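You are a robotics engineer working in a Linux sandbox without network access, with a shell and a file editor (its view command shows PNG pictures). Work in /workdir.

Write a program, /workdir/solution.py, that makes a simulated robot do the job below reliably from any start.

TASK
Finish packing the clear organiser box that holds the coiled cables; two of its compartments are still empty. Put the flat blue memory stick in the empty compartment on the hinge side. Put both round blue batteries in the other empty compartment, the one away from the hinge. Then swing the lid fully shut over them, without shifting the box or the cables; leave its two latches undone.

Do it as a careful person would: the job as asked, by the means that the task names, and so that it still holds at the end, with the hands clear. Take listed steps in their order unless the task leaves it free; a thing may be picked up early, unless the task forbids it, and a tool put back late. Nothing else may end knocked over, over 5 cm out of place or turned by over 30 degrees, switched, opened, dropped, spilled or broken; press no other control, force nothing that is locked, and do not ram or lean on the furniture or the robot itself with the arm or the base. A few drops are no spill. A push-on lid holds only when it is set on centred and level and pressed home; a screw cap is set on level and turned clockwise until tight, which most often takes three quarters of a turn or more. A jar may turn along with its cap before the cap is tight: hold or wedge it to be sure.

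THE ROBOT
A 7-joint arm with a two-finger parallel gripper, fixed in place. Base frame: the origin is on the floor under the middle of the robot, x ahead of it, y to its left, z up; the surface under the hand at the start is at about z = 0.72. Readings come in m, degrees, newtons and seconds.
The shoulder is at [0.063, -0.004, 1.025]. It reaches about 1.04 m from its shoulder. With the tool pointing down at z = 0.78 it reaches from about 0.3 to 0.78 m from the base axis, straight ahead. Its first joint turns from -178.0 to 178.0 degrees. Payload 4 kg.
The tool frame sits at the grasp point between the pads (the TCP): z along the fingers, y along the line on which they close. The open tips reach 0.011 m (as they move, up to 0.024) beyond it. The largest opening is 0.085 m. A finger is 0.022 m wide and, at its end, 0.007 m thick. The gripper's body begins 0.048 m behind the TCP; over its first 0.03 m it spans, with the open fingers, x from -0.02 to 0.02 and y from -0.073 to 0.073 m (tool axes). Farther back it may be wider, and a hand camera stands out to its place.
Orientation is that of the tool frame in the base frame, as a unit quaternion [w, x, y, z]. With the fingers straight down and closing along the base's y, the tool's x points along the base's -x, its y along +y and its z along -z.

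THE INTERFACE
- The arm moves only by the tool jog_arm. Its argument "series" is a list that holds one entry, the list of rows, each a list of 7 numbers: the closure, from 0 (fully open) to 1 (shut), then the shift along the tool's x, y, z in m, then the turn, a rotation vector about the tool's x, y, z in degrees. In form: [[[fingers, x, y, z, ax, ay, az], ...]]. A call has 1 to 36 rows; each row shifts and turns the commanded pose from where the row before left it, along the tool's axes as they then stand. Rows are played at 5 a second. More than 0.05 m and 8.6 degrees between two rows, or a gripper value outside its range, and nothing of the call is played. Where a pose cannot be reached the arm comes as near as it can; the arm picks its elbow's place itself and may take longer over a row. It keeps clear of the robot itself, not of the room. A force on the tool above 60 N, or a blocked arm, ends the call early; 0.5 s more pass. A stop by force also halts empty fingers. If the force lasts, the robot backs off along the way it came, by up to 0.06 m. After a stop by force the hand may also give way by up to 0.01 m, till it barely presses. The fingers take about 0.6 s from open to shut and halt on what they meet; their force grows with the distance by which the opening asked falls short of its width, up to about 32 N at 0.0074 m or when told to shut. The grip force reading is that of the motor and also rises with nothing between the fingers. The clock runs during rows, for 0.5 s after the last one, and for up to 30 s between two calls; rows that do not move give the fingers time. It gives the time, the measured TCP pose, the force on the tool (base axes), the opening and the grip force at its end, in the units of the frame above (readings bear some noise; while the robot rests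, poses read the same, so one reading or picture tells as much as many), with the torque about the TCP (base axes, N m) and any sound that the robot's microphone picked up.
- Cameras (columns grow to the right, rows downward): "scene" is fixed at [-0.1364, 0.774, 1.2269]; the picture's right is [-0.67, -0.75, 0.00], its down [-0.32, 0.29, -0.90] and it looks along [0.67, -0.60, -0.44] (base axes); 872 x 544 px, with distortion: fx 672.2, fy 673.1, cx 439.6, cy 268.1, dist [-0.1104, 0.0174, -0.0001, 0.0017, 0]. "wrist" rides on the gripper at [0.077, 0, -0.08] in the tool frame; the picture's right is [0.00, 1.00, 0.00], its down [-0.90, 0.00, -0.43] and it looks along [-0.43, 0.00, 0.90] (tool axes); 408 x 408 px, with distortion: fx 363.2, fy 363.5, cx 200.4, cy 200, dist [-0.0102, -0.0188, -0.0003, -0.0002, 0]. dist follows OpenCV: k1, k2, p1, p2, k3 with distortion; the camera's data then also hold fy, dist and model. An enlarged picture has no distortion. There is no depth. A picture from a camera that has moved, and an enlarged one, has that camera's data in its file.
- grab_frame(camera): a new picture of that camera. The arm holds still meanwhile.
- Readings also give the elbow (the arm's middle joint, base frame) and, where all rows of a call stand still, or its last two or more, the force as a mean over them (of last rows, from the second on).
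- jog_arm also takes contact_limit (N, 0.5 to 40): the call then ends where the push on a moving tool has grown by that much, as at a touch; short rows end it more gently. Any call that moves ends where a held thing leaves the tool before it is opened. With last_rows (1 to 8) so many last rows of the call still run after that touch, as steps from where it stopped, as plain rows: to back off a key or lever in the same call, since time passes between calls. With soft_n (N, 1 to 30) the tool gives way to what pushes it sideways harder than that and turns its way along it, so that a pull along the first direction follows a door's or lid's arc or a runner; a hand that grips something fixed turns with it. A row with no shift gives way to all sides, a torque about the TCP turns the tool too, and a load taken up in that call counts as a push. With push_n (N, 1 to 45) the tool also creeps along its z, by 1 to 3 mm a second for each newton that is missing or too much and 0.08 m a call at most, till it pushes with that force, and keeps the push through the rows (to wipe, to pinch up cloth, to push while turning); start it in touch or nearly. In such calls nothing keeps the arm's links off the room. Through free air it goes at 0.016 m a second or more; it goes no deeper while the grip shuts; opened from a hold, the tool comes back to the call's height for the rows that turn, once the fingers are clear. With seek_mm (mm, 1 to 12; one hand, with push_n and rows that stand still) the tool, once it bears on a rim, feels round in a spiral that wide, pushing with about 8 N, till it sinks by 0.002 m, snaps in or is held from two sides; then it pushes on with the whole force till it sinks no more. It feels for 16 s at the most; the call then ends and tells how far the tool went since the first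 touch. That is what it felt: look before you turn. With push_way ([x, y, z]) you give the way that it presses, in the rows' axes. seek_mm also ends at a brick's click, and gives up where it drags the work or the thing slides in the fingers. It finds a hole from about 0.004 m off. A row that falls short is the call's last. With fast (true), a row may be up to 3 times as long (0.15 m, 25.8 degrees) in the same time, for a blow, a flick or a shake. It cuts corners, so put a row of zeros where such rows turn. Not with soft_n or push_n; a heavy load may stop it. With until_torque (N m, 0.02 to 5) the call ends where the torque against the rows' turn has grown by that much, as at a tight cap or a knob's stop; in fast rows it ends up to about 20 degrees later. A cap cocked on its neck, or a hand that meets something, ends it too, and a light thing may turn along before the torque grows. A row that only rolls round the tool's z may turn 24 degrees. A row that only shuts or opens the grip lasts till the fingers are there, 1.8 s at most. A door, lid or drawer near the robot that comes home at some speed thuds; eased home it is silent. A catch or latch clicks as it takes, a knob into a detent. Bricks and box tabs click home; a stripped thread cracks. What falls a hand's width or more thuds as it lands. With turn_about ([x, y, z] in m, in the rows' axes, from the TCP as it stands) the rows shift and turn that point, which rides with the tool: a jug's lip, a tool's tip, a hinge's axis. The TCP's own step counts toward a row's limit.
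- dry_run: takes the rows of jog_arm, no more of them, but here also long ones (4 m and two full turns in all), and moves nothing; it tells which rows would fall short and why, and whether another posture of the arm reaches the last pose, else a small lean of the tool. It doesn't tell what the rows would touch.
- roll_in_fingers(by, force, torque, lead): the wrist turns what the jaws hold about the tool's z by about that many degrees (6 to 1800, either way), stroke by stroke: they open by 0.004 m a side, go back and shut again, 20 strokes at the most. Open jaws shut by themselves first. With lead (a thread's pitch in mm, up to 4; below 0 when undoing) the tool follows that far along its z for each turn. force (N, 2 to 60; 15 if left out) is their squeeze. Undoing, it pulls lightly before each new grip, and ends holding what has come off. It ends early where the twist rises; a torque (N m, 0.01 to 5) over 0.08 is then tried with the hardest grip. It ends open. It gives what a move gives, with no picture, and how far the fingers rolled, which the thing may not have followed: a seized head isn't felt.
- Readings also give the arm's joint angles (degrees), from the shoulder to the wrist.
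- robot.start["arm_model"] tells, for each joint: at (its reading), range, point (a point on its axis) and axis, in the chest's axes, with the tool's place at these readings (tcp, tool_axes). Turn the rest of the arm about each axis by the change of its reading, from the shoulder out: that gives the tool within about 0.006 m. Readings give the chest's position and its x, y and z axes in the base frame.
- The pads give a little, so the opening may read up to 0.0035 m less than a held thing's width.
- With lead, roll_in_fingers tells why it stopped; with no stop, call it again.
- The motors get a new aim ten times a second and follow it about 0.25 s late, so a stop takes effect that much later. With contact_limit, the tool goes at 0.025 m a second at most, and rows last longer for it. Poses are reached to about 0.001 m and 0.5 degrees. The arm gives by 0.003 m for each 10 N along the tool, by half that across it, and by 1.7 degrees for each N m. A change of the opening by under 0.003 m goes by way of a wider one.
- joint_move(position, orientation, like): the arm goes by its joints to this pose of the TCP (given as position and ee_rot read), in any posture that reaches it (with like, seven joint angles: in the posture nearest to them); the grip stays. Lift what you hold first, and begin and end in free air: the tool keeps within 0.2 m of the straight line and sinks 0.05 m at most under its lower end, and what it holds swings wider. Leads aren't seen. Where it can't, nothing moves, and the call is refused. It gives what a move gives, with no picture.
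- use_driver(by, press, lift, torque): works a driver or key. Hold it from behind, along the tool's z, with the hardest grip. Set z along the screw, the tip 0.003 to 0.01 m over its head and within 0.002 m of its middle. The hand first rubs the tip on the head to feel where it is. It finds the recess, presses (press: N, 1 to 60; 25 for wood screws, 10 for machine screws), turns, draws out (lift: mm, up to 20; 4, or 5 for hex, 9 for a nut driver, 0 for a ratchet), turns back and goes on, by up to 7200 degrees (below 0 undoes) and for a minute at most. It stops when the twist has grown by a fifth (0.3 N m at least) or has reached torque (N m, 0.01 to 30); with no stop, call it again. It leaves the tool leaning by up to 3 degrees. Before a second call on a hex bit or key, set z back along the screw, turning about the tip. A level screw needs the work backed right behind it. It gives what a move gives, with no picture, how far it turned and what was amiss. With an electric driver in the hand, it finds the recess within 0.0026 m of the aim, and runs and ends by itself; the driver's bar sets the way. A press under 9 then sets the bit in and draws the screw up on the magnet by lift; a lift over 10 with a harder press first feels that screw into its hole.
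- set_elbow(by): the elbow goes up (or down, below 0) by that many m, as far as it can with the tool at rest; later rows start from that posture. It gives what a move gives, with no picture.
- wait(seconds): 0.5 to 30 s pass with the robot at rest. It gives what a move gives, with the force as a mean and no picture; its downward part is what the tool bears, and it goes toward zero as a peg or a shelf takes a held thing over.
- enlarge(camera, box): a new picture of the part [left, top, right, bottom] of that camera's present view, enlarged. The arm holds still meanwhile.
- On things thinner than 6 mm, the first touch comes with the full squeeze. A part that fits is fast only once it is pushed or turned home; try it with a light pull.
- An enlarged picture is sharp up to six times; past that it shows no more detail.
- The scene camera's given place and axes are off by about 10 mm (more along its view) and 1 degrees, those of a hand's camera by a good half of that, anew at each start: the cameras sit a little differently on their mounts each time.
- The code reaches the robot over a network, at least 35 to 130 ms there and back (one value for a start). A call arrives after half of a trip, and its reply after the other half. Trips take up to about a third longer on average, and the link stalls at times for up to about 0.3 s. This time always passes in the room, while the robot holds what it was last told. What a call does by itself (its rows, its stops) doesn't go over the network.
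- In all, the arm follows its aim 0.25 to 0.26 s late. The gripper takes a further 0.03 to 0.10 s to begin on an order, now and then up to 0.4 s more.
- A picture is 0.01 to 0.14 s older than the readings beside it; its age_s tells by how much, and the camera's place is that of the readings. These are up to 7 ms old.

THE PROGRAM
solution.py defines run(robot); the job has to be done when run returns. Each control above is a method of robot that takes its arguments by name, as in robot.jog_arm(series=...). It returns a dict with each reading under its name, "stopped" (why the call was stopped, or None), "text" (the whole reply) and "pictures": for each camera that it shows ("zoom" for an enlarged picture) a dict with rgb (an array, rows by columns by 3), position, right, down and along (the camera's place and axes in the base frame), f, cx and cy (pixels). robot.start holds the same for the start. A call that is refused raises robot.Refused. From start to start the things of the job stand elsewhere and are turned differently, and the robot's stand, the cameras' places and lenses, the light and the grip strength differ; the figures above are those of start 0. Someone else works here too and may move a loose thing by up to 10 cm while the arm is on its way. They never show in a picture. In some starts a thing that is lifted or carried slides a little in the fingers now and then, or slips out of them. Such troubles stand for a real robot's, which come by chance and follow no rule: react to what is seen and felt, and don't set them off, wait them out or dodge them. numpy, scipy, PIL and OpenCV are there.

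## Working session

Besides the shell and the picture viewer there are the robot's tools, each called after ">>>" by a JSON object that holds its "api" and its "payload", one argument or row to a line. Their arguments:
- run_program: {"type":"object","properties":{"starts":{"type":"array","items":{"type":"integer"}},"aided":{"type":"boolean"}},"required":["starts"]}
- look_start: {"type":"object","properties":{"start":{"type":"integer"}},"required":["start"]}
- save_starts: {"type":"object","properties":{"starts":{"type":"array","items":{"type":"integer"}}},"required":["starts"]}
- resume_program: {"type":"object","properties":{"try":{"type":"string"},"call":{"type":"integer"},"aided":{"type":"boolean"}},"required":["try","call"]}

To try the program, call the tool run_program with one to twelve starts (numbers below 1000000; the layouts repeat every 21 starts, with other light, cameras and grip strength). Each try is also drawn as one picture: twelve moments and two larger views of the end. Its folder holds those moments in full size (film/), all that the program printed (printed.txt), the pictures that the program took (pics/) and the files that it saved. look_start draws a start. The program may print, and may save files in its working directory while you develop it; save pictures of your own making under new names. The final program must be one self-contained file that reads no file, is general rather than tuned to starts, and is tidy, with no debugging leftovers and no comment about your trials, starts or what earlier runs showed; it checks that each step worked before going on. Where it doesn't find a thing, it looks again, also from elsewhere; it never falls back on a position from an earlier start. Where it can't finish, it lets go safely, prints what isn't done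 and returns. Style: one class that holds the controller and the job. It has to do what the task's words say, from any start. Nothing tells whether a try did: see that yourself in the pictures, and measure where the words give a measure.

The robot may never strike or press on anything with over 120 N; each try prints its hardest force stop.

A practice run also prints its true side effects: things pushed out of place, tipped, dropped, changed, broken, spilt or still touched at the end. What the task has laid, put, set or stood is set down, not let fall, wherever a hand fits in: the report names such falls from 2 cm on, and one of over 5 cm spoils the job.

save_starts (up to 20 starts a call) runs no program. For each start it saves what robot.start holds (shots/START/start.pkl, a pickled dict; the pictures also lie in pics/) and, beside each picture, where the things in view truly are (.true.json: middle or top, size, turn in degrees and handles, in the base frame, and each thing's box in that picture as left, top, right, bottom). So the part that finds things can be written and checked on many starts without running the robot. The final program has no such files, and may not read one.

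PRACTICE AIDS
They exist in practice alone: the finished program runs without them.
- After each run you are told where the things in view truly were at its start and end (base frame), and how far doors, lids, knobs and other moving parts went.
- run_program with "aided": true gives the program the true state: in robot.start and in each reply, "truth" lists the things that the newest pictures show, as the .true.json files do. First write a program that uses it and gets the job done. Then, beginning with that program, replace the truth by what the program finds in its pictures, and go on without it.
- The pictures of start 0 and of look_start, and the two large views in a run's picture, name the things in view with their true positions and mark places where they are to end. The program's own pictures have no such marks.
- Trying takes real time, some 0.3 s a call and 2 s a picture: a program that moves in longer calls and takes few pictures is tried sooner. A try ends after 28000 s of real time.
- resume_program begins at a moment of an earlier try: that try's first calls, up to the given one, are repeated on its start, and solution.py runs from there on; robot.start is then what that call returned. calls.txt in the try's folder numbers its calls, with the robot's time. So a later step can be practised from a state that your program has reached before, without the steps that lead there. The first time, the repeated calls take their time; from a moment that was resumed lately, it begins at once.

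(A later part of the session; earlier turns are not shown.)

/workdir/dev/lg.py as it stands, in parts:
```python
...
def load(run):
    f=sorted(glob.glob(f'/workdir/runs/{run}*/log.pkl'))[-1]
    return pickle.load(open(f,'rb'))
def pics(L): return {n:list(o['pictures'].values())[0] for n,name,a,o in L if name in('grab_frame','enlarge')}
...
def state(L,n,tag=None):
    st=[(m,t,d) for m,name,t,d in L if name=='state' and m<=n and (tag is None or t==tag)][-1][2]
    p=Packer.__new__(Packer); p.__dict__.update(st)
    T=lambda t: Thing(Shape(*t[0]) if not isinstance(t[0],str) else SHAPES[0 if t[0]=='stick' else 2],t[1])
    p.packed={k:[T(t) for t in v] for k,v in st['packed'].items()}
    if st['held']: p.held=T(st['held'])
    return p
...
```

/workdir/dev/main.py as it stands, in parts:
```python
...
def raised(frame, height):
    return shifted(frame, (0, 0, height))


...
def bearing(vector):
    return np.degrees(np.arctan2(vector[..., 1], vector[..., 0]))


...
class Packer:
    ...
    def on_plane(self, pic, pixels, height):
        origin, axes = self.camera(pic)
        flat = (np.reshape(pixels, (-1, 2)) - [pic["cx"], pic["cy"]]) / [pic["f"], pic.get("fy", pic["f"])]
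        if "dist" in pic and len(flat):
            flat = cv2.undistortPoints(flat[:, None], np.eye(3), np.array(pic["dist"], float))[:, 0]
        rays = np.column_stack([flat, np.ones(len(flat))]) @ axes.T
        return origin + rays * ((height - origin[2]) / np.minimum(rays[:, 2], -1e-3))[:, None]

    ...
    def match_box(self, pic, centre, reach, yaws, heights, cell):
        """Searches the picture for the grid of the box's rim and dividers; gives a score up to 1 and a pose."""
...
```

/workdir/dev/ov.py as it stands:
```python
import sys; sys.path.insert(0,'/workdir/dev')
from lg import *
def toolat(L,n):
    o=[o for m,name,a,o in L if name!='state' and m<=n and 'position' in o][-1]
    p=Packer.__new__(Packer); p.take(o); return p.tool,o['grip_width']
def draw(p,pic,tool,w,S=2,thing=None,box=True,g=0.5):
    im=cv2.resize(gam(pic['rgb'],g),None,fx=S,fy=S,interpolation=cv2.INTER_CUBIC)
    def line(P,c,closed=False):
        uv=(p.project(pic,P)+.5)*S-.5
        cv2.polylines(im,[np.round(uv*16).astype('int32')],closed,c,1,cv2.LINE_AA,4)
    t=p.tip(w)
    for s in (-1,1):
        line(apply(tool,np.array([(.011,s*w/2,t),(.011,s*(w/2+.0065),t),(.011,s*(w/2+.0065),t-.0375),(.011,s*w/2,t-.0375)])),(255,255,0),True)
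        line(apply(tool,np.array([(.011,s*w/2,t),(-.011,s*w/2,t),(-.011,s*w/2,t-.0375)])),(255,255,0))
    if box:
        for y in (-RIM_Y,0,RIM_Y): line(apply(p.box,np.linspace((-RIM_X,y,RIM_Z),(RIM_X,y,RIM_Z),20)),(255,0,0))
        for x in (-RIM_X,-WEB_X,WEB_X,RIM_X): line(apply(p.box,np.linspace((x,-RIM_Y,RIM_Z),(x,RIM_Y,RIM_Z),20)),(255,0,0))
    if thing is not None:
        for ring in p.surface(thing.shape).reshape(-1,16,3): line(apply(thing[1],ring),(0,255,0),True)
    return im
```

>>> {"api": "run_program", "payload": {
  "starts": [1010,1023,1012,1000,1009,49],
  "aided": true
}}

```text
start 1010: the program ran to its end; ended at 366 s after 230 calls; force stops 0; side effects: none; picture: runs/029_start1010/film.png
truly, at the start (base frame, m): usb stick middle [0.597, 0.071, 0.724], turned 1.0 degrees; organiser box back right compartment top [0.547, 0.335, 0.722], turned -90.0 degrees; aa battery middle [0.662, 0.138, 0.727], turned -87.0 degrees; organiser box front right compartment top [0.484, 0.335, 0.722], turned -90.0 degrees; aa battery middle [0.425, 0.22, 0.727], turned 26.0 degrees; organiser box lid middle [0.585, 0.402, 0.813], turned to 87.7 degrees (shut 0.0, open 200.0); right organiser box latch middle [0.579, 0.346, 0.887], turned to 88.0 degrees (shut 0.0, open 110.0)
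truly, at the end (base frame, m): usb stick middle [0.547, 0.334, 0.727], turned 139.0 degrees; organiser box back right compartment top [0.546, 0.335, 0.722], turned -90.0 degrees; aa battery middle [0.464, 0.334, 0.729], turned -90.0 degrees; organiser box front right compartment top [0.483, 0.335, 0.722], turned -90.0 degrees; aa battery middle [0.492, 0.336, 0.729], turned 92.0 degrees; organiser box lid middle [0.515, 0.402, 0.753], turned to -0.0 degrees (shut 0.0, open 200.0); coiled ivory cable wide plug middle [0.502, 0.403, 0.747], turned -133.0 degrees; right organiser box latch middle [0.441, 0.346, 0.75], turned to 88.0 degrees (shut 0.0, open 110.0); left organiser box latch middle [0.441, 0.458, 0.75], turned to 88.0 degrees (shut 0.0, open 110.0); coiled ivory cable small plug middle [0.459, 0.393, 0.733], turned 176.0 degrees; coiled ivory cable middle [0.483, 0.402, 0.727]; back middle coiled white cable wide plug middle [0.533, 0.397, 0.734], turned 42.0 degrees; clear organiser box middle [0.513, 0.402, 0.733], turned -90.0 degrees; front left coiled white cable wide plug middle [0.468, 0.47, 0.734], turned 30.0 degrees; front left coiled white cable middle [0.485, 0.467, 0.727]; back left coiled white cable wide plug middle [0.547, 0.453, 0.735], turned 127.0 degrees
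truly, parts that move: organiser box lid turns from 0 (shut) to 200 (open) degrees: 87.7 at the start, -0 to 87.9 on the way, -0 at the end; right organiser box latch turns from 0 (shut) to 110 (open) degrees: 88 at the start, 88 to 88 on the way, 88 at the end; left organiser box latch turns from 0 (shut) to 110 (open) degrees: 88 at the start, 88 to 88 on the way, 88 at the end; right bench drawer slides from 0 (shut) to 360 (open) mm: 0 at the start, 0 to 0 on the way, 0 at the end
The stick and both batteries are packed and the lid is shut.

start 1023: the program ran to its end; ended at 316 s after 205 calls; force stops 0; side effects: none; picture: runs/029_start1023/film.png
truly, at the start (base frame, m): usb stick middle [0.326, 0.387, 0.724], turned 148.0 degrees; organiser box back right compartment top [0.125, 0.596, 0.722], turned 0.0 degrees; aa battery middle [0.214, 0.429, 0.727], turned 142.0 degrees; organiser box front right compartment top [0.125, 0.534, 0.722], turned 0.0 degrees; aa battery middle [0.356, 0.319, 0.727], turned 92.0 degrees; organiser box lid middle [0.058, 0.635, 0.813], turned to 87.6 degrees (shut 0.0, open 200.0); front left coiled white cable wide plug middle [-0.01, 0.518, 0.734], turned 120.0 degrees; front left coiled white cable small plug middle [-0.027, 0.55, 0.734], turned 120.0 degrees; front left coiled white cable middle [-0.007, 0.535, 0.727]; back left coiled white cable small plug middle [-0.022, 0.579, 0.733], turned -137.0 degrees; right organiser box latch middle [0.114, 0.628, 0.887], turned to 88.0 degrees (shut 0.0, open 110.0); back left coiled white cable middle [-0.011, 0.598, 0.727]; back left coiled white cable wide plug middle [0.009, 0.593, 0.734], turned -151.0 degrees; coiled ivory cable small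 plug middle [0.069, 0.509, 0.734], turned -91.0 degrees; coiled ivory cable middle [0.056, 0.532, 0.727]; coiled ivory cable wide plug middle [0.065, 0.551, 0.734], turned -68.0 degrees
truly, at the end (base frame, m): usb stick middle [0.127, 0.598, 0.727], turned 135.0 degrees; organiser box back right compartment top [0.125, 0.598, 0.722], turned 0.0 degrees; aa battery middle [0.125, 0.552, 0.729], turned -179.0 degrees; organiser box front right compartment top [0.126, 0.535, 0.722], turned 0.0 degrees; aa battery middle [0.122, 0.512, 0.729], turned -180.0 degrees; organiser box lid middle [0.058, 0.566, 0.753], turned to -0.0 degrees (shut 0.0, open 200.0); left organiser box latch middle [0.003, 0.492, 0.75], turned to 88.0 degrees (shut 0.0, open 110.0); right organiser box latch middle [0.115, 0.493, 0.75], turned to 88.0 degrees (shut 0.0, open 110.0); coiled ivory cable small plug middle [0.07, 0.51, 0.734], turned -91.0 degrees; coiled ivory cable wide plug middle [0.065, 0.552, 0.734], turned -67.0 degrees; coiled ivory cable middle [0.056, 0.533, 0.727]; back middle coiled white cable wide plug middle [0.065, 0.584, 0.734], turned 133.0 degrees; front left coiled white cable wide plug middle [-0.009, 0.519, 0.734], turned 122.0 degrees; clear organiser box middle [0.058, 0.564, 0.733], turned 0.0 degrees; back middle coiled white cable small plug middle [0.039, 0.612, 0.74], turned 126.0 degrees; front left coiled white cable middle [-0.007, 0.536, 0.727]
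truly, parts that move: organiser box lid turns from 0 (shut) to 200 (open) degrees: 87.6 at the start, -0 to 87.6 on the way, -0 at the end; right organiser box latch turns from 0 (shut) to 110 (open) degrees: 88 at the start, 88 to 88 on the way, 88 at the end; left organiser box latch turns from 0 (shut) to 110 (open) degrees: 88 at the start, 88 to 88 on the way, 88 at the end; right bench drawer slides from 0 (shut) to 360 (open) mm: 0 at the start, 0 to 0 on the way, 0 at the end
The stick and both batteries are packed and the lid is shut.

start 1012: the program ran to its end; ended at 361 s after 222 calls; force stops 0; side effects: none; picture: runs/029_start1012/film.png
truly, at the start (base frame, m): usb stick middle [0.224, 0.463, 0.724], turned 138.0 degrees; organiser box back right compartment top [0.084, 0.546, 0.722], turned 0.0 degrees; aa battery middle [0.236, 0.634, 0.727], turned -84.0 degrees; organiser box front right compartment top [0.084, 0.483, 0.722], turned 0.0 degrees; aa battery middle [0.489, 0.37, 0.727], turned 160.0 degrees; organiser box lid middle [0.017, 0.585, 0.813], turned to 87.9 degrees (shut 0.0, open 200.0); left organiser box latch middle [-0.039, 0.579, 0.887], turned to 88.0 degrees (shut 0.0, open 110.0); right organiser box latch middle [0.073, 0.579, 0.887], turned to 88.0 degrees (shut 0.0, open 110.0); front left coiled white cable wide plug middle [-0.051, 0.468, 0.734], turned 121.0 degrees; front left coiled white cable small plug middle [-0.068, 0.501, 0.734], turned 119.0 degrees; back left coiled white cable small plug middle [-0.063, 0.529, 0.733], turned -136.0 degrees; front left coiled white cable middle [-0.048, 0.485, 0.727]; back left coiled white cable wide plug middle [-0.032, 0.543, 0.734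], turned -151.0 degrees; back left coiled white cable middle [-0.052, 0.548, 0.727]; coiled ivory cable small plug middle [0.027, 0.459, 0.734], turned -93.0 degrees; back middle coiled white cable small plug middle [-0.002, 0.558, 0.742], turned 131.0 degrees
truly, at the end (base frame, m): usb stick middle [0.087, 0.544, 0.727], turned 133.0 degrees; organiser box back right compartment top [0.085, 0.544, 0.722], turned 0.0 degrees; aa battery middle [0.082, 0.501, 0.729], turned -1.0 degrees; organiser box front right compartment top [0.084, 0.481, 0.722], turned 0.0 degrees; aa battery middle [0.08, 0.468, 0.729], turned 179.0 degrees; organiser box lid middle [0.018, 0.513, 0.753], turned to -0.0 degrees (shut 0.0, open 200.0); left organiser box latch middle [-0.039, 0.44, 0.75], turned to 88.0 degrees (shut 0.0, open 110.0); right organiser box latch middle [0.073, 0.439, 0.75], turned to 88.0 degrees (shut 0.0, open 110.0); coiled ivory cable small plug middle [0.027, 0.458, 0.734], turned -93.0 degrees; coiled ivory cable wide plug middle [0.022, 0.5, 0.734], turned -69.0 degrees; coiled ivory cable middle [0.014, 0.481, 0.727]; back middle coiled white cable wide plug middle [0.025, 0.532, 0.734], turned 134.0 degrees; clear organiser box middle [0.018, 0.512, 0.733], turned 0.0 degrees; front left coiled white cable wide plug middle [-0.051, 0.468, 0.734], turned 121.0 degrees; back middle coiled white cable small plug middle [-0.002, 0.557, 0.741], turned 131.0 degrees; front left coiled white cable middle [-0.048, 0.485, 0.727]
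truly, parts that move: organiser box lid turns from 0 (shut) to 200 (open) degrees: 87.9 at the start, -0 to 88.5 on the way, -0 at the end; left organiser box latch turns from 0 (shut) to 110 (open) degrees: 88 at the start, 88 to 88 on the way, 88 at the end; right organiser box latch turns from 0 (shut) to 110 (open) degrees: 88 at the start, 88 to 88 on the way, 88 at the end
The stick and both batteries are packed and the lid is shut.

start 1000: the program ran to its end; ended at 396 s after 258 calls; force stops 0; side effects: none; picture: runs/029_start1000/film.png
truly, at the start (base frame, m): usb stick middle [0.643, 0.462, 0.724], turned -76.0 degrees; organiser box back right compartment top [0.378, 0.597, 0.722], turned 0.0 degrees; aa battery middle [0.594, 0.331, 0.727], turned 39.0 degrees; organiser box front right compartment top [0.378, 0.534, 0.722], turned 0.0 degrees; aa battery middle [0.609, 0.581, 0.727], turned -146.0 degrees; organiser box lid middle [0.311, 0.635, 0.813], turned to 87.7 degrees (shut 0.0, open 200.0); marker pen middle [0.411, 0.375, 0.729], turned 0.0 degrees; coiled ivory cable small plug middle [0.321, 0.509, 0.736], turned -94.0 degrees; coiled ivory cable middle [0.309, 0.532, 0.728]; front left coiled white cable wide plug middle [0.241, 0.518, 0.734], turned 119.0 degrees; coiled ivory cable wide plug middle [0.313, 0.549, 0.733], turned -61.0 degrees; front left coiled white cable middle [0.246, 0.535, 0.727]; clear organiser box middle [0.311, 0.563, 0.733], turned 0.0 degrees; back middle coiled white cable wide plug middle [0.312, 0.583, 0.733], turned 129.0 degrees; front left coiled white cable small plug middle [0.226, 0.555, 0.734], turned 110.0 degrees
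truly, at the end (base frame, m): usb stick middle [0.381, 0.597, 0.727], turned 133.0 degrees; organiser box back right compartment top [0.378, 0.597, 0.722], turned 0.0 degrees; aa battery middle [0.381, 0.511, 0.729], turned 0.0 degrees; organiser box front right compartment top [0.378, 0.534, 0.722], turned 0.0 degrees; aa battery middle [0.378, 0.542, 0.729], turned -178.0 degrees; organiser box lid middle [0.311, 0.565, 0.753], turned to -0.0 degrees (shut 0.0, open 200.0); right organiser box latch middle [0.367, 0.492, 0.75], turned to 88.0 degrees (shut 0.0, open 110.0); left organiser box latch middle [0.255, 0.491, 0.75], turned to 88.0 degrees (shut 0.0, open 110.0); coiled ivory cable small plug middle [0.321, 0.509, 0.736], turned -94.0 degrees; coiled ivory cable wide plug middle [0.313, 0.549, 0.733], turned -60.0 degrees; coiled ivory cable middle [0.309, 0.532, 0.728]; back middle coiled white cable wide plug middle [0.312, 0.583, 0.733], turned 130.0 degrees; clear organiser box middle [0.311, 0.563, 0.733], turned 0.0 degrees; front left coiled white cable wide plug middle [0.241, 0.518, 0.734], turned 119.0 degrees; back middle coiled white cable small plug middle [0.291, 0.607, 0.737], turned 134.0 degrees; front left coiled white cable middle [0.246, 0.535, 0.727]
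truly, parts that move: organiser box lid turns from 0 (shut) to 200 (open) degrees: 87.7 at the start, -0 to 87.7 on the way, -0 at the end; left organiser box latch turns from 0 (shut) to 110 (open) degrees: 88 at the start, 88 to 88 on the way, 88 at the end; right organiser box latch turns from 0 (shut) to 110 (open) degrees: 88 at the start, 88 to 88 on the way, 88 at the end; right bench drawer slides from 0 (shut) to 360 (open) mm: 0 at the start, 0 to 0 on the way, 0 at the end
The stick and both batteries are packed and the lid is shut.

start 1009: the program ran to its end; ended at 352 s after 209 calls; force stops 0; side effects: none; picture: runs/029_start1009/film.png
truly, at the start (base frame, m): usb stick middle [0.607, 0.372, 0.724], turned -152.0 degrees; organiser box back right compartment top [0.228, 0.547, 0.722], turned 0.0 degrees; aa battery middle [0.366, 0.404, 0.727], turned -161.0 degrees; organiser box front right compartment top [0.228, 0.484, 0.722], turned 0.0 degrees; aa battery middle [0.512, 0.429, 0.727], turned 33.0 degrees; organiser box lid middle [0.161, 0.585, 0.813], turned to 87.8 degrees (shut 0.0, open 200.0); marker pen middle [0.261, 0.325, 0.729], turned 0.0 degrees
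truly, at the end (base frame, m): usb stick middle [0.226, 0.55, 0.727], turned -141.0 degrees; organiser box back right compartment top [0.228, 0.548, 0.722], turned 0.0 degrees; aa battery middle [0.228, 0.488, 0.729], turned 179.0 degrees; organiser box front right compartment top [0.228, 0.485, 0.722], turned 0.0 degrees; aa battery middle [0.23, 0.462, 0.729], turned 0.0 degrees; organiser box lid middle [0.161, 0.516, 0.753], turned to -0.0 degrees (shut 0.0, open 200.0); left organiser box latch middle [0.106, 0.442, 0.75], turned to 88.0 degrees (shut 0.0, open 110.0); right organiser box latch middle [0.218, 0.443, 0.75], turned to 88.0 degrees (shut 0.0, open 110.0); coiled ivory cable small plug middle [0.169, 0.46, 0.734], turned -95.0 degrees; coiled ivory cable wide plug middle [0.168, 0.503, 0.735], turned -69.0 degrees; coiled ivory cable middle [0.16, 0.484, 0.727]; back middle coiled white cable wide plug middle [0.164, 0.534, 0.734], turned 131.0 degrees; clear organiser box middle [0.161, 0.514, 0.733], turned 0.0 degrees; front left coiled white cable wide plug middle [0.093, 0.468, 0.734], turned 120.0 degrees; front left coiled white cable middle [0.096, 0.486, 0.727]; front left coiled white cable small plug middle [0.076, 0.5, 0.733], turned 122.0 degrees
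truly, parts that move: organiser box lid turns from 0 (shut) to 200 (open) degrees: 87.8 at the start, -0 to 88.1 on the way, -0 at the end; right organiser box latch turns from 0 (shut) to 110 (open) degrees: 88 at the start, 88 to 88 on the way, 88 at the end; left organiser box latch turns from 0 (shut) to 110 (open) degrees: 88 at the start, 88 to 88 on the way, 88 at the end; right bench drawer slides from 0 (shut) to 360 (open) mm: 0 at the start, 0 to 0 on the way, 0 at the end
The stick and both batteries are packed and the lid is shut.

start 49: the program ran to its end; ended at 332 s after 204 calls; force stops 0; side effects: none; picture: runs/029_start49/film.png
truly, at the start (base frame, m): usb stick middle [0.49, 0.55, 0.724], turned 3.0 degrees; organiser box back right compartment top [0.217, 0.598, 0.722], turned 0.0 degrees; aa battery middle [0.356, 0.531, 0.727], turned -27.0 degrees; organiser box front right compartment top [0.217, 0.536, 0.722], turned 0.0 degrees; aa battery middle [0.586, 0.468, 0.727], turned 51.0 degrees; organiser box lid middle [0.15, 0.637, 0.813], turned to 87.9 degrees (shut 0.0, open 200.0); marker pen middle [0.25, 0.377, 0.729], turned 0.0 degrees
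truly, at the end (base frame, m): usb stick middle [0.216, 0.599, 0.727], turned 132.0 degrees; organiser box back right compartment top [0.217, 0.599, 0.722], turned 0.0 degrees; aa battery middle [0.218, 0.548, 0.729], turned -1.0 degrees; organiser box front right compartment top [0.217, 0.536, 0.722], turned 0.0 degrees; aa battery middle [0.22, 0.518, 0.729], turned 1.0 degrees; organiser box lid middle [0.15, 0.568, 0.753], turned to -0.0 degrees (shut 0.0, open 200.0); left organiser box latch middle [0.094, 0.494, 0.75], turned to 88.0 degrees (shut 0.0, open 110.0); right organiser box latch middle [0.206, 0.494, 0.75], turned to 88.0 degrees (shut 0.0, open 110.0); coiled ivory cable small plug middle [0.161, 0.512, 0.734], turned -92.0 degrees; coiled ivory cable wide plug middle [0.156, 0.553, 0.734], turned -67.0 degrees; coiled ivory cable middle [0.147, 0.535, 0.727]; back middle coiled white cable wide plug middle [0.158, 0.586, 0.735], turned 133.0 degrees; front left coiled white cable wide plug middle [0.082, 0.522, 0.734], turned 124.0 degrees; clear organiser box middle [0.15, 0.566, 0.733], turned 0.0 degrees; front left coiled white cable middle [0.085, 0.538, 0.727]; back middle coiled white cable small plug middle [0.131, 0.613, 0.736], turned 126.0 degrees
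truly, parts that move: organiser box lid turns from 0 (shut) to 200 (open) degrees: 87.9 at the start, -0 to 88 on the way, -0 at the end; left organiser box latch turns from 0 (shut) to 110 (open) degrees: 88 at the start, 88 to 88 on the way, 88 at the end; right organiser box latch turns from 0 (shut) to 110 (open) degrees: 88 at the start, 88 to 88 on the way, 88 at the end
The stick and both batteries are packed and the lid is shut.
```

```bash
cd /workdir; python3 dev/odd.py 029; cp dev/main.py dev/main_v5.py
```

```text
== 029_start49 moved 181 ends [0.6, 0.5, 19.1] inspects 4
  go [64.2,31.4,10.9] e[-0.7,-0.2,0.3] [65.6,-27,12.7] e[-1.1,-0.3,-0.6] [68.1,-34.1,21.9] e[-0.4,-0.6,2.6]
  [150]   ends [-0.3,-19.1] true-est [-0.7,-0.1,1.5] tilt 22 est -0 | [181] thud
== 029_start1000 moved  ends [1.4, 0.4, 1.0] inspects 6
  go [69.4,31.6,10.4] e[0.2,0.3,1.2] [66.8,-26.9,13.1] e[-0.2,-0.1,1] [68.8,-36.8,23.4] e[-1.7,-0.3,0.8]
  [50] NOT THERE | [50] PICK False 0.0306 [33.1,72.5,14.6,34.5,-37.4,71.2,-93.9] t 77.8 | [79] STOP stopped in row 20: the held thing left the tool; the commanded pose is now the measured one | [236] thud
== 029_start1009 moved 121 ends [1.4, 1.3, 2.1] inspects 5
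  go [65.7,32.6,13.1] e[-0.7,-0.2,1.9] [66,-25.9,12.2] e[0.4,0,1.8] [67.8,-38.7,21.6] e[-1.2,0.7,0.5]
  [156]   ends [-0.5,2.1] true-est [-1.1,0.3,1.5] tilt 6 est 6 | [156]   fit 1 battery [-0.5,0,1.1] [0,-2.1,0] misfit 0.1 SLID | [188] thud
== 029_start1010 moved  ends [2.9, 0.5, 0.6] inspects 4
  go [65.4,31.3,10.9] e[-1,0.4,2.3] [66.2,-26.3,11.3] e[-0.7,-0.2,2] [68.5,-34.7,26] e[0.1,0.2,0.9]
  [4] JOINT_MOVE | [22] measure_box False False | [80]   ends [0.3,-2.9] true-est [-0.4,-0.6,1.4] tilt 6 est -1 | [80]   fit 1 stick [0.7,0,-1.5] [0,3.2,0] misfit 0.1 SLID | [208] thud
== 029_start1012 moved 172,197 ends [0.5, 1.1, 29.3] inspects 4
  go [68.6,30.4,11.8] e[-0.3,0.2,-0.5] [67.2,-26.8,14] e[-0.1,0.4,-1] [64.8,-36.2,24.4] e[-1.1,0.1,-1.7]
  [41] NOT THERE | [41] PICK False 0.0316 [43.6,45.8,-19.8,103.7,-16.1,29.2,-85.6] t 67.7 | [165]   ends [0.1,-29.3] true-est [-1.7,-0.4,-2] tilt 6 est -0 | [197] thud | [207] JOINT_MOVE
== 029_start1023 moved 111 ends [0.8, 0.3, 0.6] inspects 4
  go [68,32.3,11.8] e[-0.8,0,0.1] [66.6,-25.1,14.2] e[0.4,0,-0.6] [67.4,-38.1,19.4] e[-0.5,0,0]
  [182] thud
029_start1000 [79 LOST usb after 7s at [0.484, 0.564, 0.724] tilt 0] {'pen': 0, 'cable': 1, 'box': 0} F4
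029_start1009 {'pen': 0, 'cable': 3, 'box': 1} F2
029_start1010 {'cable': 1, 'box': 0, 'pen': 0} F2
029_start1012 {'cable': 2, 'box': 2, 'pen': 0} F2
029_start1023 {'cable': 3, 'box': 1, 'pen': 0} F2
029_start49 [155 slide aa  [-0.3 -1.1 -2.6] tilt 25 w 0.0143 after 15s] {'pen': 0, 'cable': 3, 'box': 1} F2
```

View /workdir/runs/029_start1010/film.png

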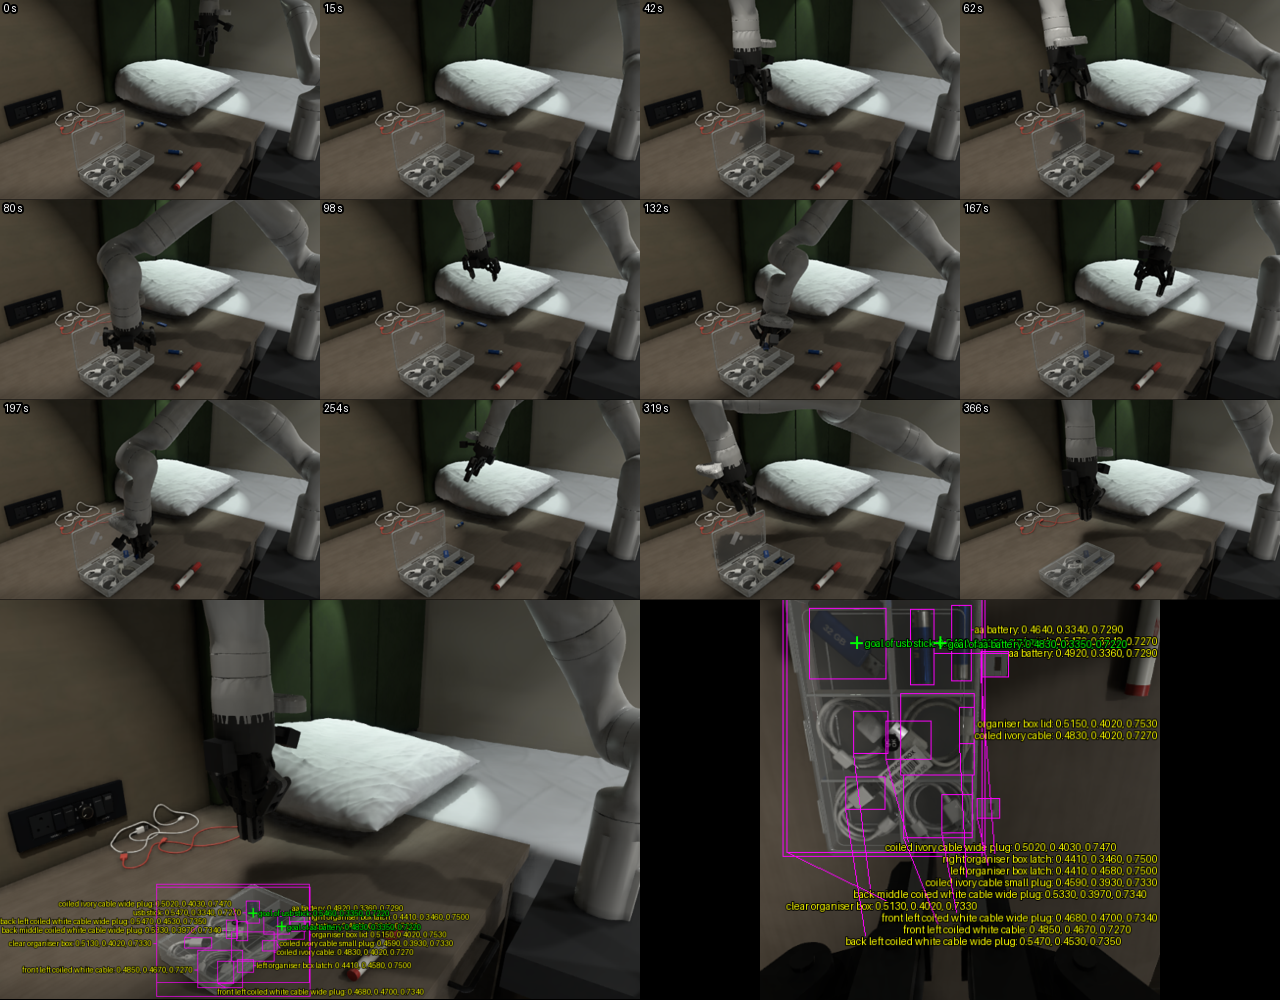

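```bash
cd /workdir; cut -c1-220 runs/029_start1010/dbg.txt | grep -v "fit 2" | head -70; grep -h "release" runs/029_*/dbg.txt | cut -c1-200
```

```text
[0] survey ((0.58, 0.45, 0.68),)
[4] JOINT_MOVE
[22]   fit_box 4 [0.2, 32.6, 18.7] -1.2 [23, 17] [20.4, -14.8, 2.9, 16.3, 27.5, -4.0]
[22] measure_box False False
[40]   fit_box 5 [-8.4, -29.6, 5.0] -0.7 [394, 474] [2.3, -1.1, 1.4, 1.7, 4.9, 0.1]
[40] lid [ 0.5 88. ]
[40] lid [ 0.14 67.  ]
[43]   fit_box 6 [0.1, -0.0, -0.1] 0.1 [438, 515] [1.6, -1.0, 1.4, 1.9, 7.0, -2.1]
[43] measure_box True ([515.1, 401.4, 718.9], [-89.5, 0.0, 0.0], 88.0, 0.0668, [1.6, -1.0, 1.4, 1.9, 7.0, -2.1])
[55]   metal battery [0.96, 0.0] [-0.5, 0.1, 0.9]
[55] inspect [468.0, 218.5] ('battery', ([180.8, -92.1, 7.2], [-64.5, -0.0, 0.0]))
[64]   metal stick [1.47, 0.13] [-0.3, 0.1, 0.6]
[64] inspect [585.3, 72.9] ('stick', ([331.1, 79.6, 4.5], [90.7, 0.0, 0.0]))
[64] grasp [1.9, 0.0, 22.1] [0.0, 22.0, 180.0] 31.0 n 24 t 3.5
[69]   lower False [-0.4, 0.5, 0.2] 0.0304
[70]   fit 1 stick [-0.7, -0.0, -0.3] [0.7, -0.4, 0.0] misfit 0.3 
[72]   lower False [0.7, 0.6, 0.2] 0.0304
[74]   lower True [1.4, 0.4, 3.2] 0.0304
[77] PICK True 0.0177 [1.7, 64.2, -12.5, 52.2, 8.2, 86.0, -10.4] t 117.0
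[80]   fit_box 1 [0.8, -0.5, -0.9] -0.1 [32, 32] 
[80]   ends [0.3, -2.9] true-est [-0.4, -0.6, 1.4] tilt 6 est -1
[80]   fit 1 stick [0.7, 0.0, -1.5] [-0.0, 3.2, 0.0] misfit 0.1 SLID
[80] release 0.2 ([64.6, 31.4, 8.4], [-132.5, 0.0, -12.0]) gaps [4.2, 10.3, 4.3]
[88]   lower False [-0.1, 0.5, 0.1] 0.0177
[89]   lower False [-0.0, -0.8, 0.7] 0.0177
[89] let go False [65.4, 31.3, 10.9] true-est [-1.0, 0.4, 2.3] tilt 12 est 0
[101]   fit_box 1 [-0.3, -0.8, -0.1] -0.0 [47, 87] 
[101]   metal stick [0.35, 0.0] [-0.6, 0.3, 1.6]
[101] STOCK {'stick': [([67.4, 32.9, 6.6], [-131.0, 0.0, 0.0])], 'battery': []}
[110]   metal battery [0.91, 0.0] [-0.3, -0.2, 0.9]
[110] inspect [428.9, 221.5] ('battery', ([181.3, -91.0, 7.3], [-64.3, -0.0, 0.0]))
[110] grasp [-4.0, -0.0, 18.9] [180.0, 12.0, 180.0] 27.3 n 58 t 8.4
[115]   lower False [-0.8, 0.0, -1.5] 0.0269
[116]   fit 1 battery [-0.4, -0.6, 0.1] [-0.2, -0.2, -0.0] misfit 0.2 
[119]   lower False [0.1, -0.3, 0.8] 0.0269
[121]   lower True [0.0, 0.6, 3.5] 0.0269
[124] PICK True 0.0139 [15.7, 46.2, -23.6, 95.5, 18.5, 54.4, -20.8] t 187.0
[126]   fit_box 1 [-0.1, -0.2, -0.6] 0.1 [35, 42] 
[126]   ends [0.5, 0.0] true-est [-0.9, 0.3, 1.4] tilt 11 est 0
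[126] release 2.3 ([66.8, -25.8, 10.3], [1.5, 0.0, 11.2]) gaps [3.9, 40.2, 6.3]
[132]   lower False [0.3, 0.2, -0.2] 0.0139
[133]   lower False [-0.4, 0.7, -0.8] 0.0139
[133] let go False [66.2, -26.3, 11.3] true-est [-0.7, -0.2, 2.0] tilt 11 est 0
[145]   fit_box 1 [0.0, 0.2, -0.7] -0.1 [55, 85] 
[145]   metal stick [0.38, 0.0] [0.2, 0.7, 1.6]
[145]   metal battery [0.89, 0.0] [-1.3, -0.4, 0.9]
[145] STOCK {'stick': [([67.5, 32.6, 7.3], [-131.3, 0.0, 0.0])], 'battery': [([66.8, -26.5, 10.0], [1.7, 0.0, 0.0])]}
[154]   metal battery [1.08, 0.0] [0.1, -0.1, 0.9]
[154] inspect [662.2, 133.3] ('battery', ([264.7, 145.8, 8.0], [-176.9, 0.0, 0.0]))
[154] grasp [1.9, -0.0, 18.1] [180.0, -6.0, 180.0] 27.3 n 64 t 26.9
[159]   lower False [-0.9, -0.1, -0.2] 0.0277
[160]   fit 1 battery [-0.4, -0.6, 0.4] [-0.4, -0.1, 0.0] misfit 0.4 
[165]   lower False [-0.0, 1.2, 0.6] 0.0277
[167]   lower True [0.2, -0.7, 3.5] 0.0277
[170] PICK True 0.0139 [17.9, 57.0, 4.6, 63.5, 2.0, 60.8, -102.8] t 276.7
[172]   fit_box 1 [0.4, -0.0, 1.1] 0.2 [29, 26] 
[172]   ends [-0.0, 0.6] true-est [-0.3, 0.3, 1.2] tilt 6 est -0
[172] release 3.1 ([68.3, -34.6, 22.8], [-178.5, 0.0, -5.2]) gaps [4.1, 38.5, 5.1]
[178]   lower False [0.3, 1.8, -1.0] 0.0139
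[179]   lower False [-0.0, -0.2, 1.4] 0.0139
[179] let go False [68.5, -34.7, 26.0] true-est [0.1, 0.2, 0.9] tilt 6 est -0
[191]   fit_box 1 [0.0, -0.6, 0.9] -0.1 [50, 70] 
[191]   metal stick [0.46, 0.0] [-0.7, 0.3, 1.6]
[191]   metal battery [0.97, 0.01] [-0.6, 0.4, 0.9]
[191]   metal battery [0.91, 0.01] [-0.5, -0.6, 0.9]
[191] STOCK {'stick': [([67.1, 32.5, 6.4], [-131.4, 0.0, 0.0])], 'battery': [([66.2, -22.6, 9.2], [1.6, 0.0, -0.0]), ([67.9, -50.9, 9.1], [179.9, 0.0, 0.0])]}
[198] lid [ 0.5 89. ]
[208] SOUND ['heard: thud']
[211] SWUNG (180, 60, -16, 0.046) [81.9, 43.8, 5.7, 97.9, 64.2, 68.7, -38.9]
[218] lid [ 0.14 76.  ]
[116] release 0.1 ([69.4, 31.4, 8.3], [132.5, -3.0, -5.3]) gaps [4.5, 10.1, 4.4]
[159] release 2.4 ([66.8, -26.2, 10.7], [2.2, 1.5, 9.7]) gaps [4.0, 38.2, 6.2]
[201] release 2.3 ([69.0, -36.9, 21.2], [-177.8, 0.0, 6.0]) gaps [4.4, 23.7, 4.3]
[71] release 1.3 ([65.7, 31.4, 11.6], [-137.8, 7.5, -18.0]) gaps [3.9, 9.7, 4.8]
[112] release 2.2 ([66.8, -25.8, 9.8], [-0.7, 0.0, 12.0]) gaps [4.0, 41.3, 6.4]
[156] release 2.3 ([68.3, -38.4, 19.6], [177.0, -6.0, 6.7]) gaps [3.7, 23.5, 4.6]
[80] release 0.2 ([64.6, 31.4, 8.4], [-132.5, 0.0, -12.0]) gaps [4.2, 10.3, 4.3]
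[126] release 2.3 ([66.8, -25.8, 10.3], [1.5, 0.0, 11.2]) gaps [3.9, 40.2, 6.3]
[172] release 3.1 ([68.3, -34.6, 22.8], [-178.5, 0.0, -5.2]) gaps [4.1, 38.5, 5.1]
[73] release 0.2 ([68.7, 31.4, 9.3], [132.5, -6.0, -2.3]) gaps [4.3, 10.4, 4.4]
[117] release 2.6 ([66.8, -26.5, 11.3], [178.5, 2.2, -9.0]) gaps [3.9, 36.9, 6.2]
[165] release 3.8 ([64.5, -35.4, 23.2], [-0.7, 0.0, 6.0]) gaps [3.6, 40.2, 4.5]
[60] release 0.2 ([68.3, 31.4, 8.8], [131.7, -4.5, -3.7]) gaps [4.8, 9.9, 4.2]
[103] release 2.5 ([66.8, -26.2, 11.3], [1.5, 1.5, 10.4]) gaps [3.8, 39.0, 6.3]
[149] release 1.3 ([67.6, -38.4, 18.1], [-7.5, 18.0, -8.3]) gaps [4.4, 20.6, 4.8]
[63] release 0.1 ([65.7, 31.4, 8.7], [131.7, -4.5, -3.0]) gaps [4.5, 10.8, 4.2]
[106] release 2.5 ([66.8, -26.2, 11.4], [178.5, 1.5, -10.4]) gaps [3.8, 38.9, 6.3]
[150] release 1.8 ([68.3, -34.9, 19.8], [180.0, 0.0, -0.7]) gaps [4.3, 31.8, 5.3]
```

```bash
cd /workdir; cat dev/lg.py; cat dev/slides.py; sed -n 15,26p runs/029_start1010/calls.txt | cut -c1-200; sed -n 200,212p runs/029_start1012/calls.txt | cut -c1-200
```

```text
import pickle,sys,numpy as np,cv2,glob
sys.path.insert(0,'/workdir/dev')
import main as M
from main import *
def load(run):
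    f=sorted(glob.glob(f'/workdir/runs/{run}*/log.pkl'))[-1]
    return pickle.load(open(f,'rb'))
def pics(L): return {n:list(o['pictures'].values())[0] for n,name,a,o in L if name in('grab_frame','enlarge')}
def gam(a,g=0.6): return (255*(a/255.)**g).astype('uint8')
def state(L,n,tag=None):
    st=[(m,t,d) for m,name,t,d in L if name=='state' and m<=n and (tag is None or t==tag)][-1][2]
    p=Packer.__new__(Packer); p.__dict__.update(st)
    T=lambda t: Thing(Shape(*t[0]) if not isinstance(t[0],str) else SHAPES[0 if t[0]=='stick' else 2],t[1])
    p.packed={k:[T(t) for t in v] for k,v in st['packed'].items()}
    if st['held']: p.held=T(st['held'])
    return p
def sheet(ims,name,cols=4,size=None):
    if size: ims=[cv2.resize(i,(size,size*i.shape[0]//i.shape[1])) for i in ims]
    h=max(i.shape[0] for i in ims); w=max(i.shape[1] for i in ims); cols=min(cols,len(ims)); rows=-(-len(ims)//cols)
    S=np.zeros((h*rows,w*cols,3),'uint8')
    for k,i in enumerate(ims): S[k//cols*h:k//cols*h+i.shape[0],k%cols*w:k%cols*w+i.shape[1]]=i
    cv2.imwrite(f'/workdir/v/{name}.png',S[...,::-1])
def lab(im,t): im=np.ascontiguousarray(im); cv2.putText(im,str(t),(4,16),0,0.55,(255,255,0),1); return im
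if __name__=='__main__':
    L=load(sys.argv[1]); P=pics(L)
    ns=[int(a) for a in sys.argv[2:]]
    if not ns: print(list(P))
    else: sheet([lab(gam(P[n]['rgb']),n) for n in ns],'s')
import sys,glob; sys.path.insert(0,'/workdir/dev')
from ov import *
for f in sorted(sum((glob.glob(f'/workdir/runs/{r}*/log.pkl') for r in sys.argv[1:]),[])):
    L=pickle.load(open(f,'rb')); ref=None; out=[]
    for n,name,a,o in L:
        if name!='jog_arm' or 'truth' not in o: continue
        p=Packer.__new__(Packer); p.take(o); t=p.tool
        shut=a['series'][0][-1][0]>.99
        T=[x for x in o['truth'] if x['name'] in('usb stick','aa battery')]
        if not shut or not T:
            if ref is not None: out.append(f"({k} {o['clock']-t0:.0f}s)")
            ref=None; continue
        x=min(T,key=lambda x:np.linalg.norm(x['centre']-t[:3,3])); v=np.array(x['centre']-t[:3,3])@t[:3,:3]*1e3
        if ref is None:
            if o['grip_width']>.005: ref=v; k=x['name'][:3]; t0=o['clock']
            continue
        if o['grip_width']<.005: out.append(f"[{n} LOST {k} after {o['clock']-t0:.0f}s at {x['centre']} tilt {x.get('tilt')}]"); ref=None; continue
        if np.abs(v-ref).max()>2: out.append(f"[{n} slide {k} {(v-ref).round(1)} tilt {x.get('tilt')} w {o['grip_width']} after {o['clock']-t0:.0f}s]"); ref=v
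    first={}; far={}
    for n,name,a,o in L:
        if name=='state': continue
        for x in o.get('truth',[]):
            k=x['name']
            if 'centre' in x and ('cable' in k or 'marker' in k or k=='clear organiser box'):
                c=np.array(x['centre']); first.setdefault(k,c); g='cable' if 'cable' in k else k[-3:]; far[g]=max(far.get(g,0),int(round(np.linalg.norm(c-first[k])*1e3)))
    F=max(np.linalg.norm(o['wrist_force']) for n,name,a,o in L if name!='state' and 'wrist_force' in o)
    print(f.split('/')[-2],*[o for o in out if o[0]=='['],far,'F%.0f'%F)
15 26.5 s jog_arm
16 26.6 s enlarge
17 27.7 s dry_run
18 34.3 s jog_arm
19 34.4 s enlarge
20 35.5 s dry_run
21 38.7 s jog_arm
22 38.8 s enlarge
23 41.7 s dry_run
24 46.7 s jog_arm
25 46.8 s grab_frame
26 50.2 s dry_run
200 325.2 s jog_arm
201 326.9 s jog_arm
202 327.9 s jog_arm
203 328.0 s dry_run
204 331.8 s jog_arm
205 331.8 s grab_frame
206 332.6 s jog_arm
207 337.5 s joint_move
208 337.6 s dry_run
209 342.9 s jog_arm
210 342.9 s grab_frame
211 344.3 s jog_arm
212 344.4 s dry_run
```

```bash
cd /workdir; python3 dev/lg.py 029_start1010 | cut -c1-200; python3 dev/lg.py 029_start1010 1 7 10 13 16 19 22 25
```

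```text
[2, 7, 10, 13, 16, 19, 22, 25, 28, 31, 34, 37, 40, 43, 47, 50, 51, 52, 54, 55, 59, 60, 61, 63, 64, 70, 80, 97, 98, 100, 101, 105, 106, 107, 109, 110, 116, 126, 141, 142, 144, 145, 149, 150, 151, 153, Traceback (most recent call last):
  File "/workdir/dev/lg.py", line 28, in <module>
    else: sheet([lab(gam(P[n]['rgb']),n) for n in ns],'s')
                         ~^^^
KeyError: 1
```

View /workdir/v/s.png

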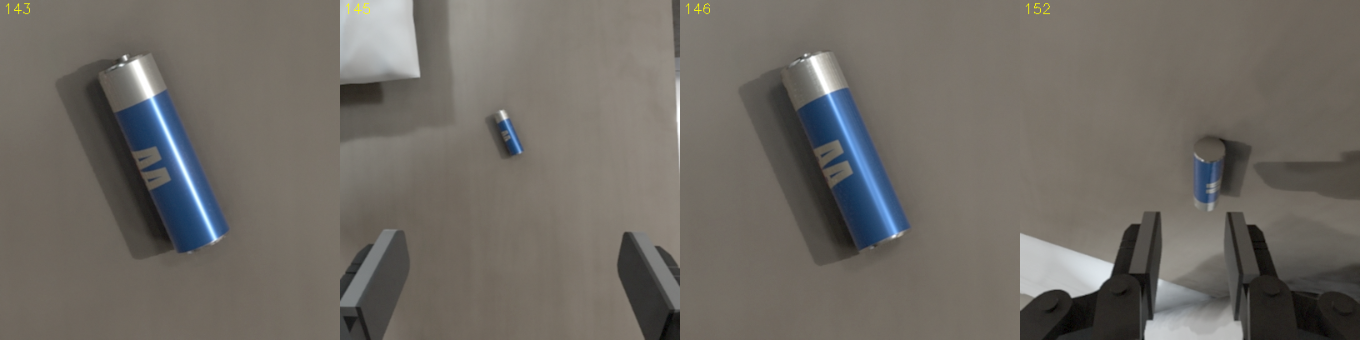

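```bash
cd /workdir; python3 dev/lg.py 029_start1010 7 10 13 16 19 22 25 28
```

```text
(no output)
```

View /workdir/v/s.png

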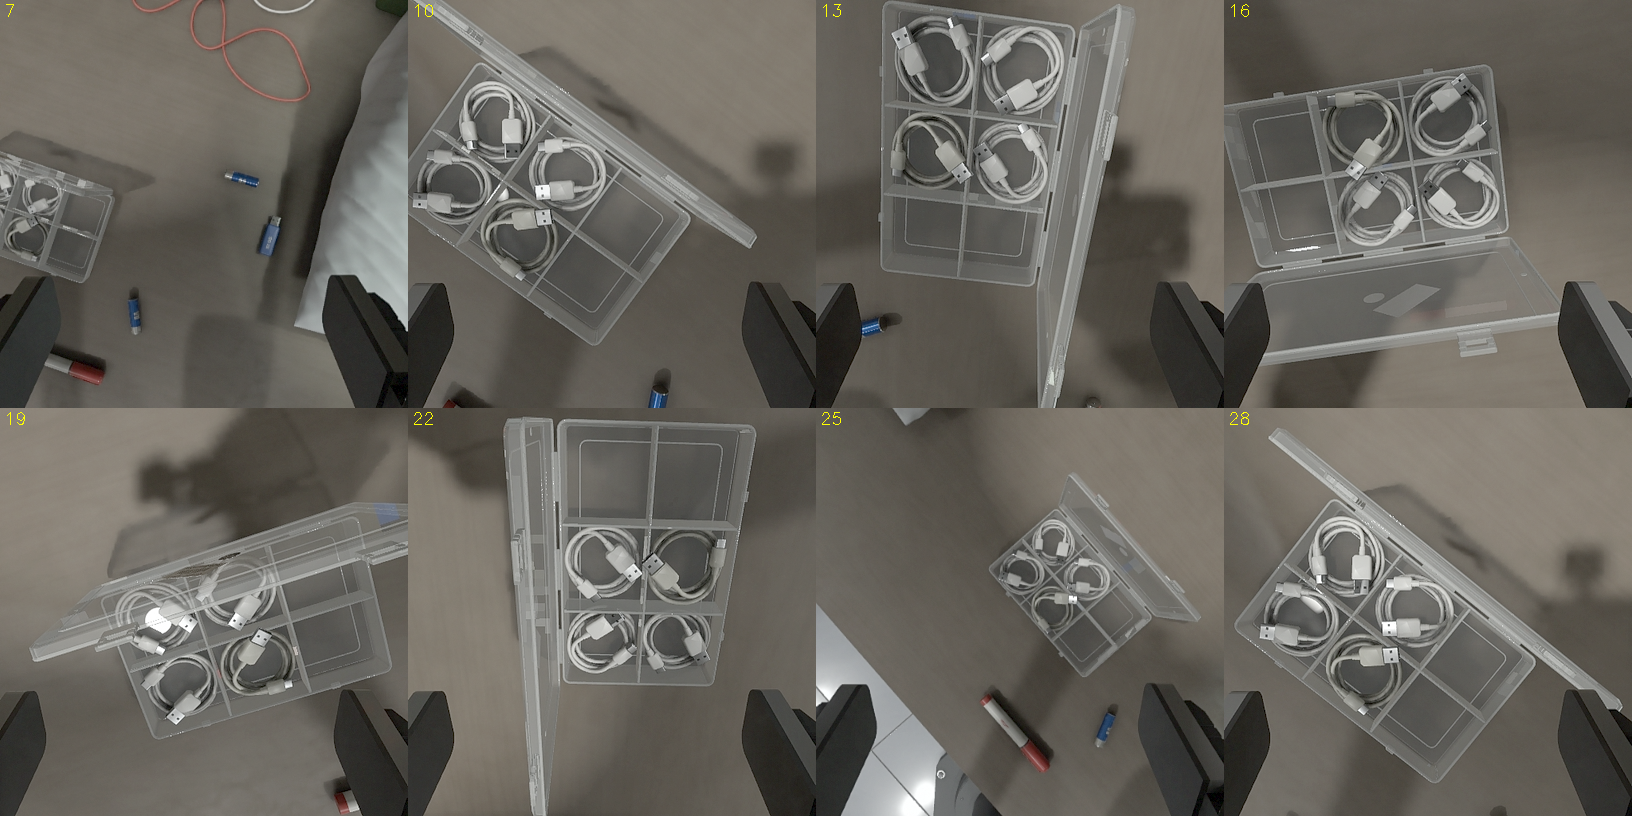

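```bash
cd /workdir/dev; cat > t5.py <<'E'
from lg import *
L=load('029_start1010'); P=pics(L)
p=state(L,43); true=p.box.copy(); good=p.mount.copy(); print(good)
p.mount=np.zeros(6); p.table=0.72
def rel(f): d=np.linalg.inv(true)@f; return (d[:3,3]*1e3).round(1), round(float(bearing(d[:3,0])),1)
pic=P[7]; target=p.on_plane(pic,[[200,200]],0.72)[0]
s,guess=p.match_box(pic,target,0.36,np.arange(-90,90,2.5),(0,),0.002); print(s,rel(guess))
ps=[];gs=[]
for n in (10,13,16,19,22):
    pic=P[n]; yaw=bearing(guess[:3,0])
    if not ps:
        s,f=p.match_box(pic,guess[:3,3],0.22,yaw+np.arange(-6,7,2),(-0.01,0,0.01),0.002); print(' first',s,rel(f))
        guess,yaw=raised(f,p.table-f[2,3]),bearing(f[:3,0])
    s,f=p.match_box(pic,guess[:3,3],0.14,yaw+np.arange(-2,3),np.arange(-0.024,0.025,0.006),0.001); print(n,round(s,3),rel(f))
    s2,f2=p.match_box(pic,true[:3,3],0.14,bearing(true[:3,0])+np.arange(-2,3),np.arange(-0.024,0.025,0.006),0.001); print('     ',round(s2,3),rel(f2))
    if s>0.75: ps.append(pic); gs.append(f)
E
python3 t5.py
```

```text
[ 0.00164787 -0.00103196  0.00141581  0.00189641  0.00695496 -0.00208769]
0.7240111231803894 (array([36.8, 32.4,  1.1]), 89.5)
 first 0.7262297868728638 (array([30.8, 34.4, 11.1]), 89.5)
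10 0.729 (array([ 22.3, -40.5, -16.9]), 89.5)
      0.959 (array([-2. , -3. ,  1.1]), -0.0)
 first 0.775504469871521 (array([-33.2,  30.9,  -8.9]), 89.5)
13 0.8 (array([ 33.8,  27.4, -16.9]), 89.5)
      0.983 (array([ 2. , -4. ,  1.1]), -0.0)
16 0.805 (array([32.8, 29.4, 19.1]), 89.5)
      0.988 (array([4. , 1. , 1.1]), -0.0)
19 0.768 (array([-36.1,  40. ,  19.1]), 89.5)
      0.909 (array([-4. ,  0. ,  1.1]), -0.0)
22 0.779 (array([35.9, 38.4, -4.9]), 89.5)
      0.997 (array([-1. ,  4. ,  1.1]), -0.0)
```

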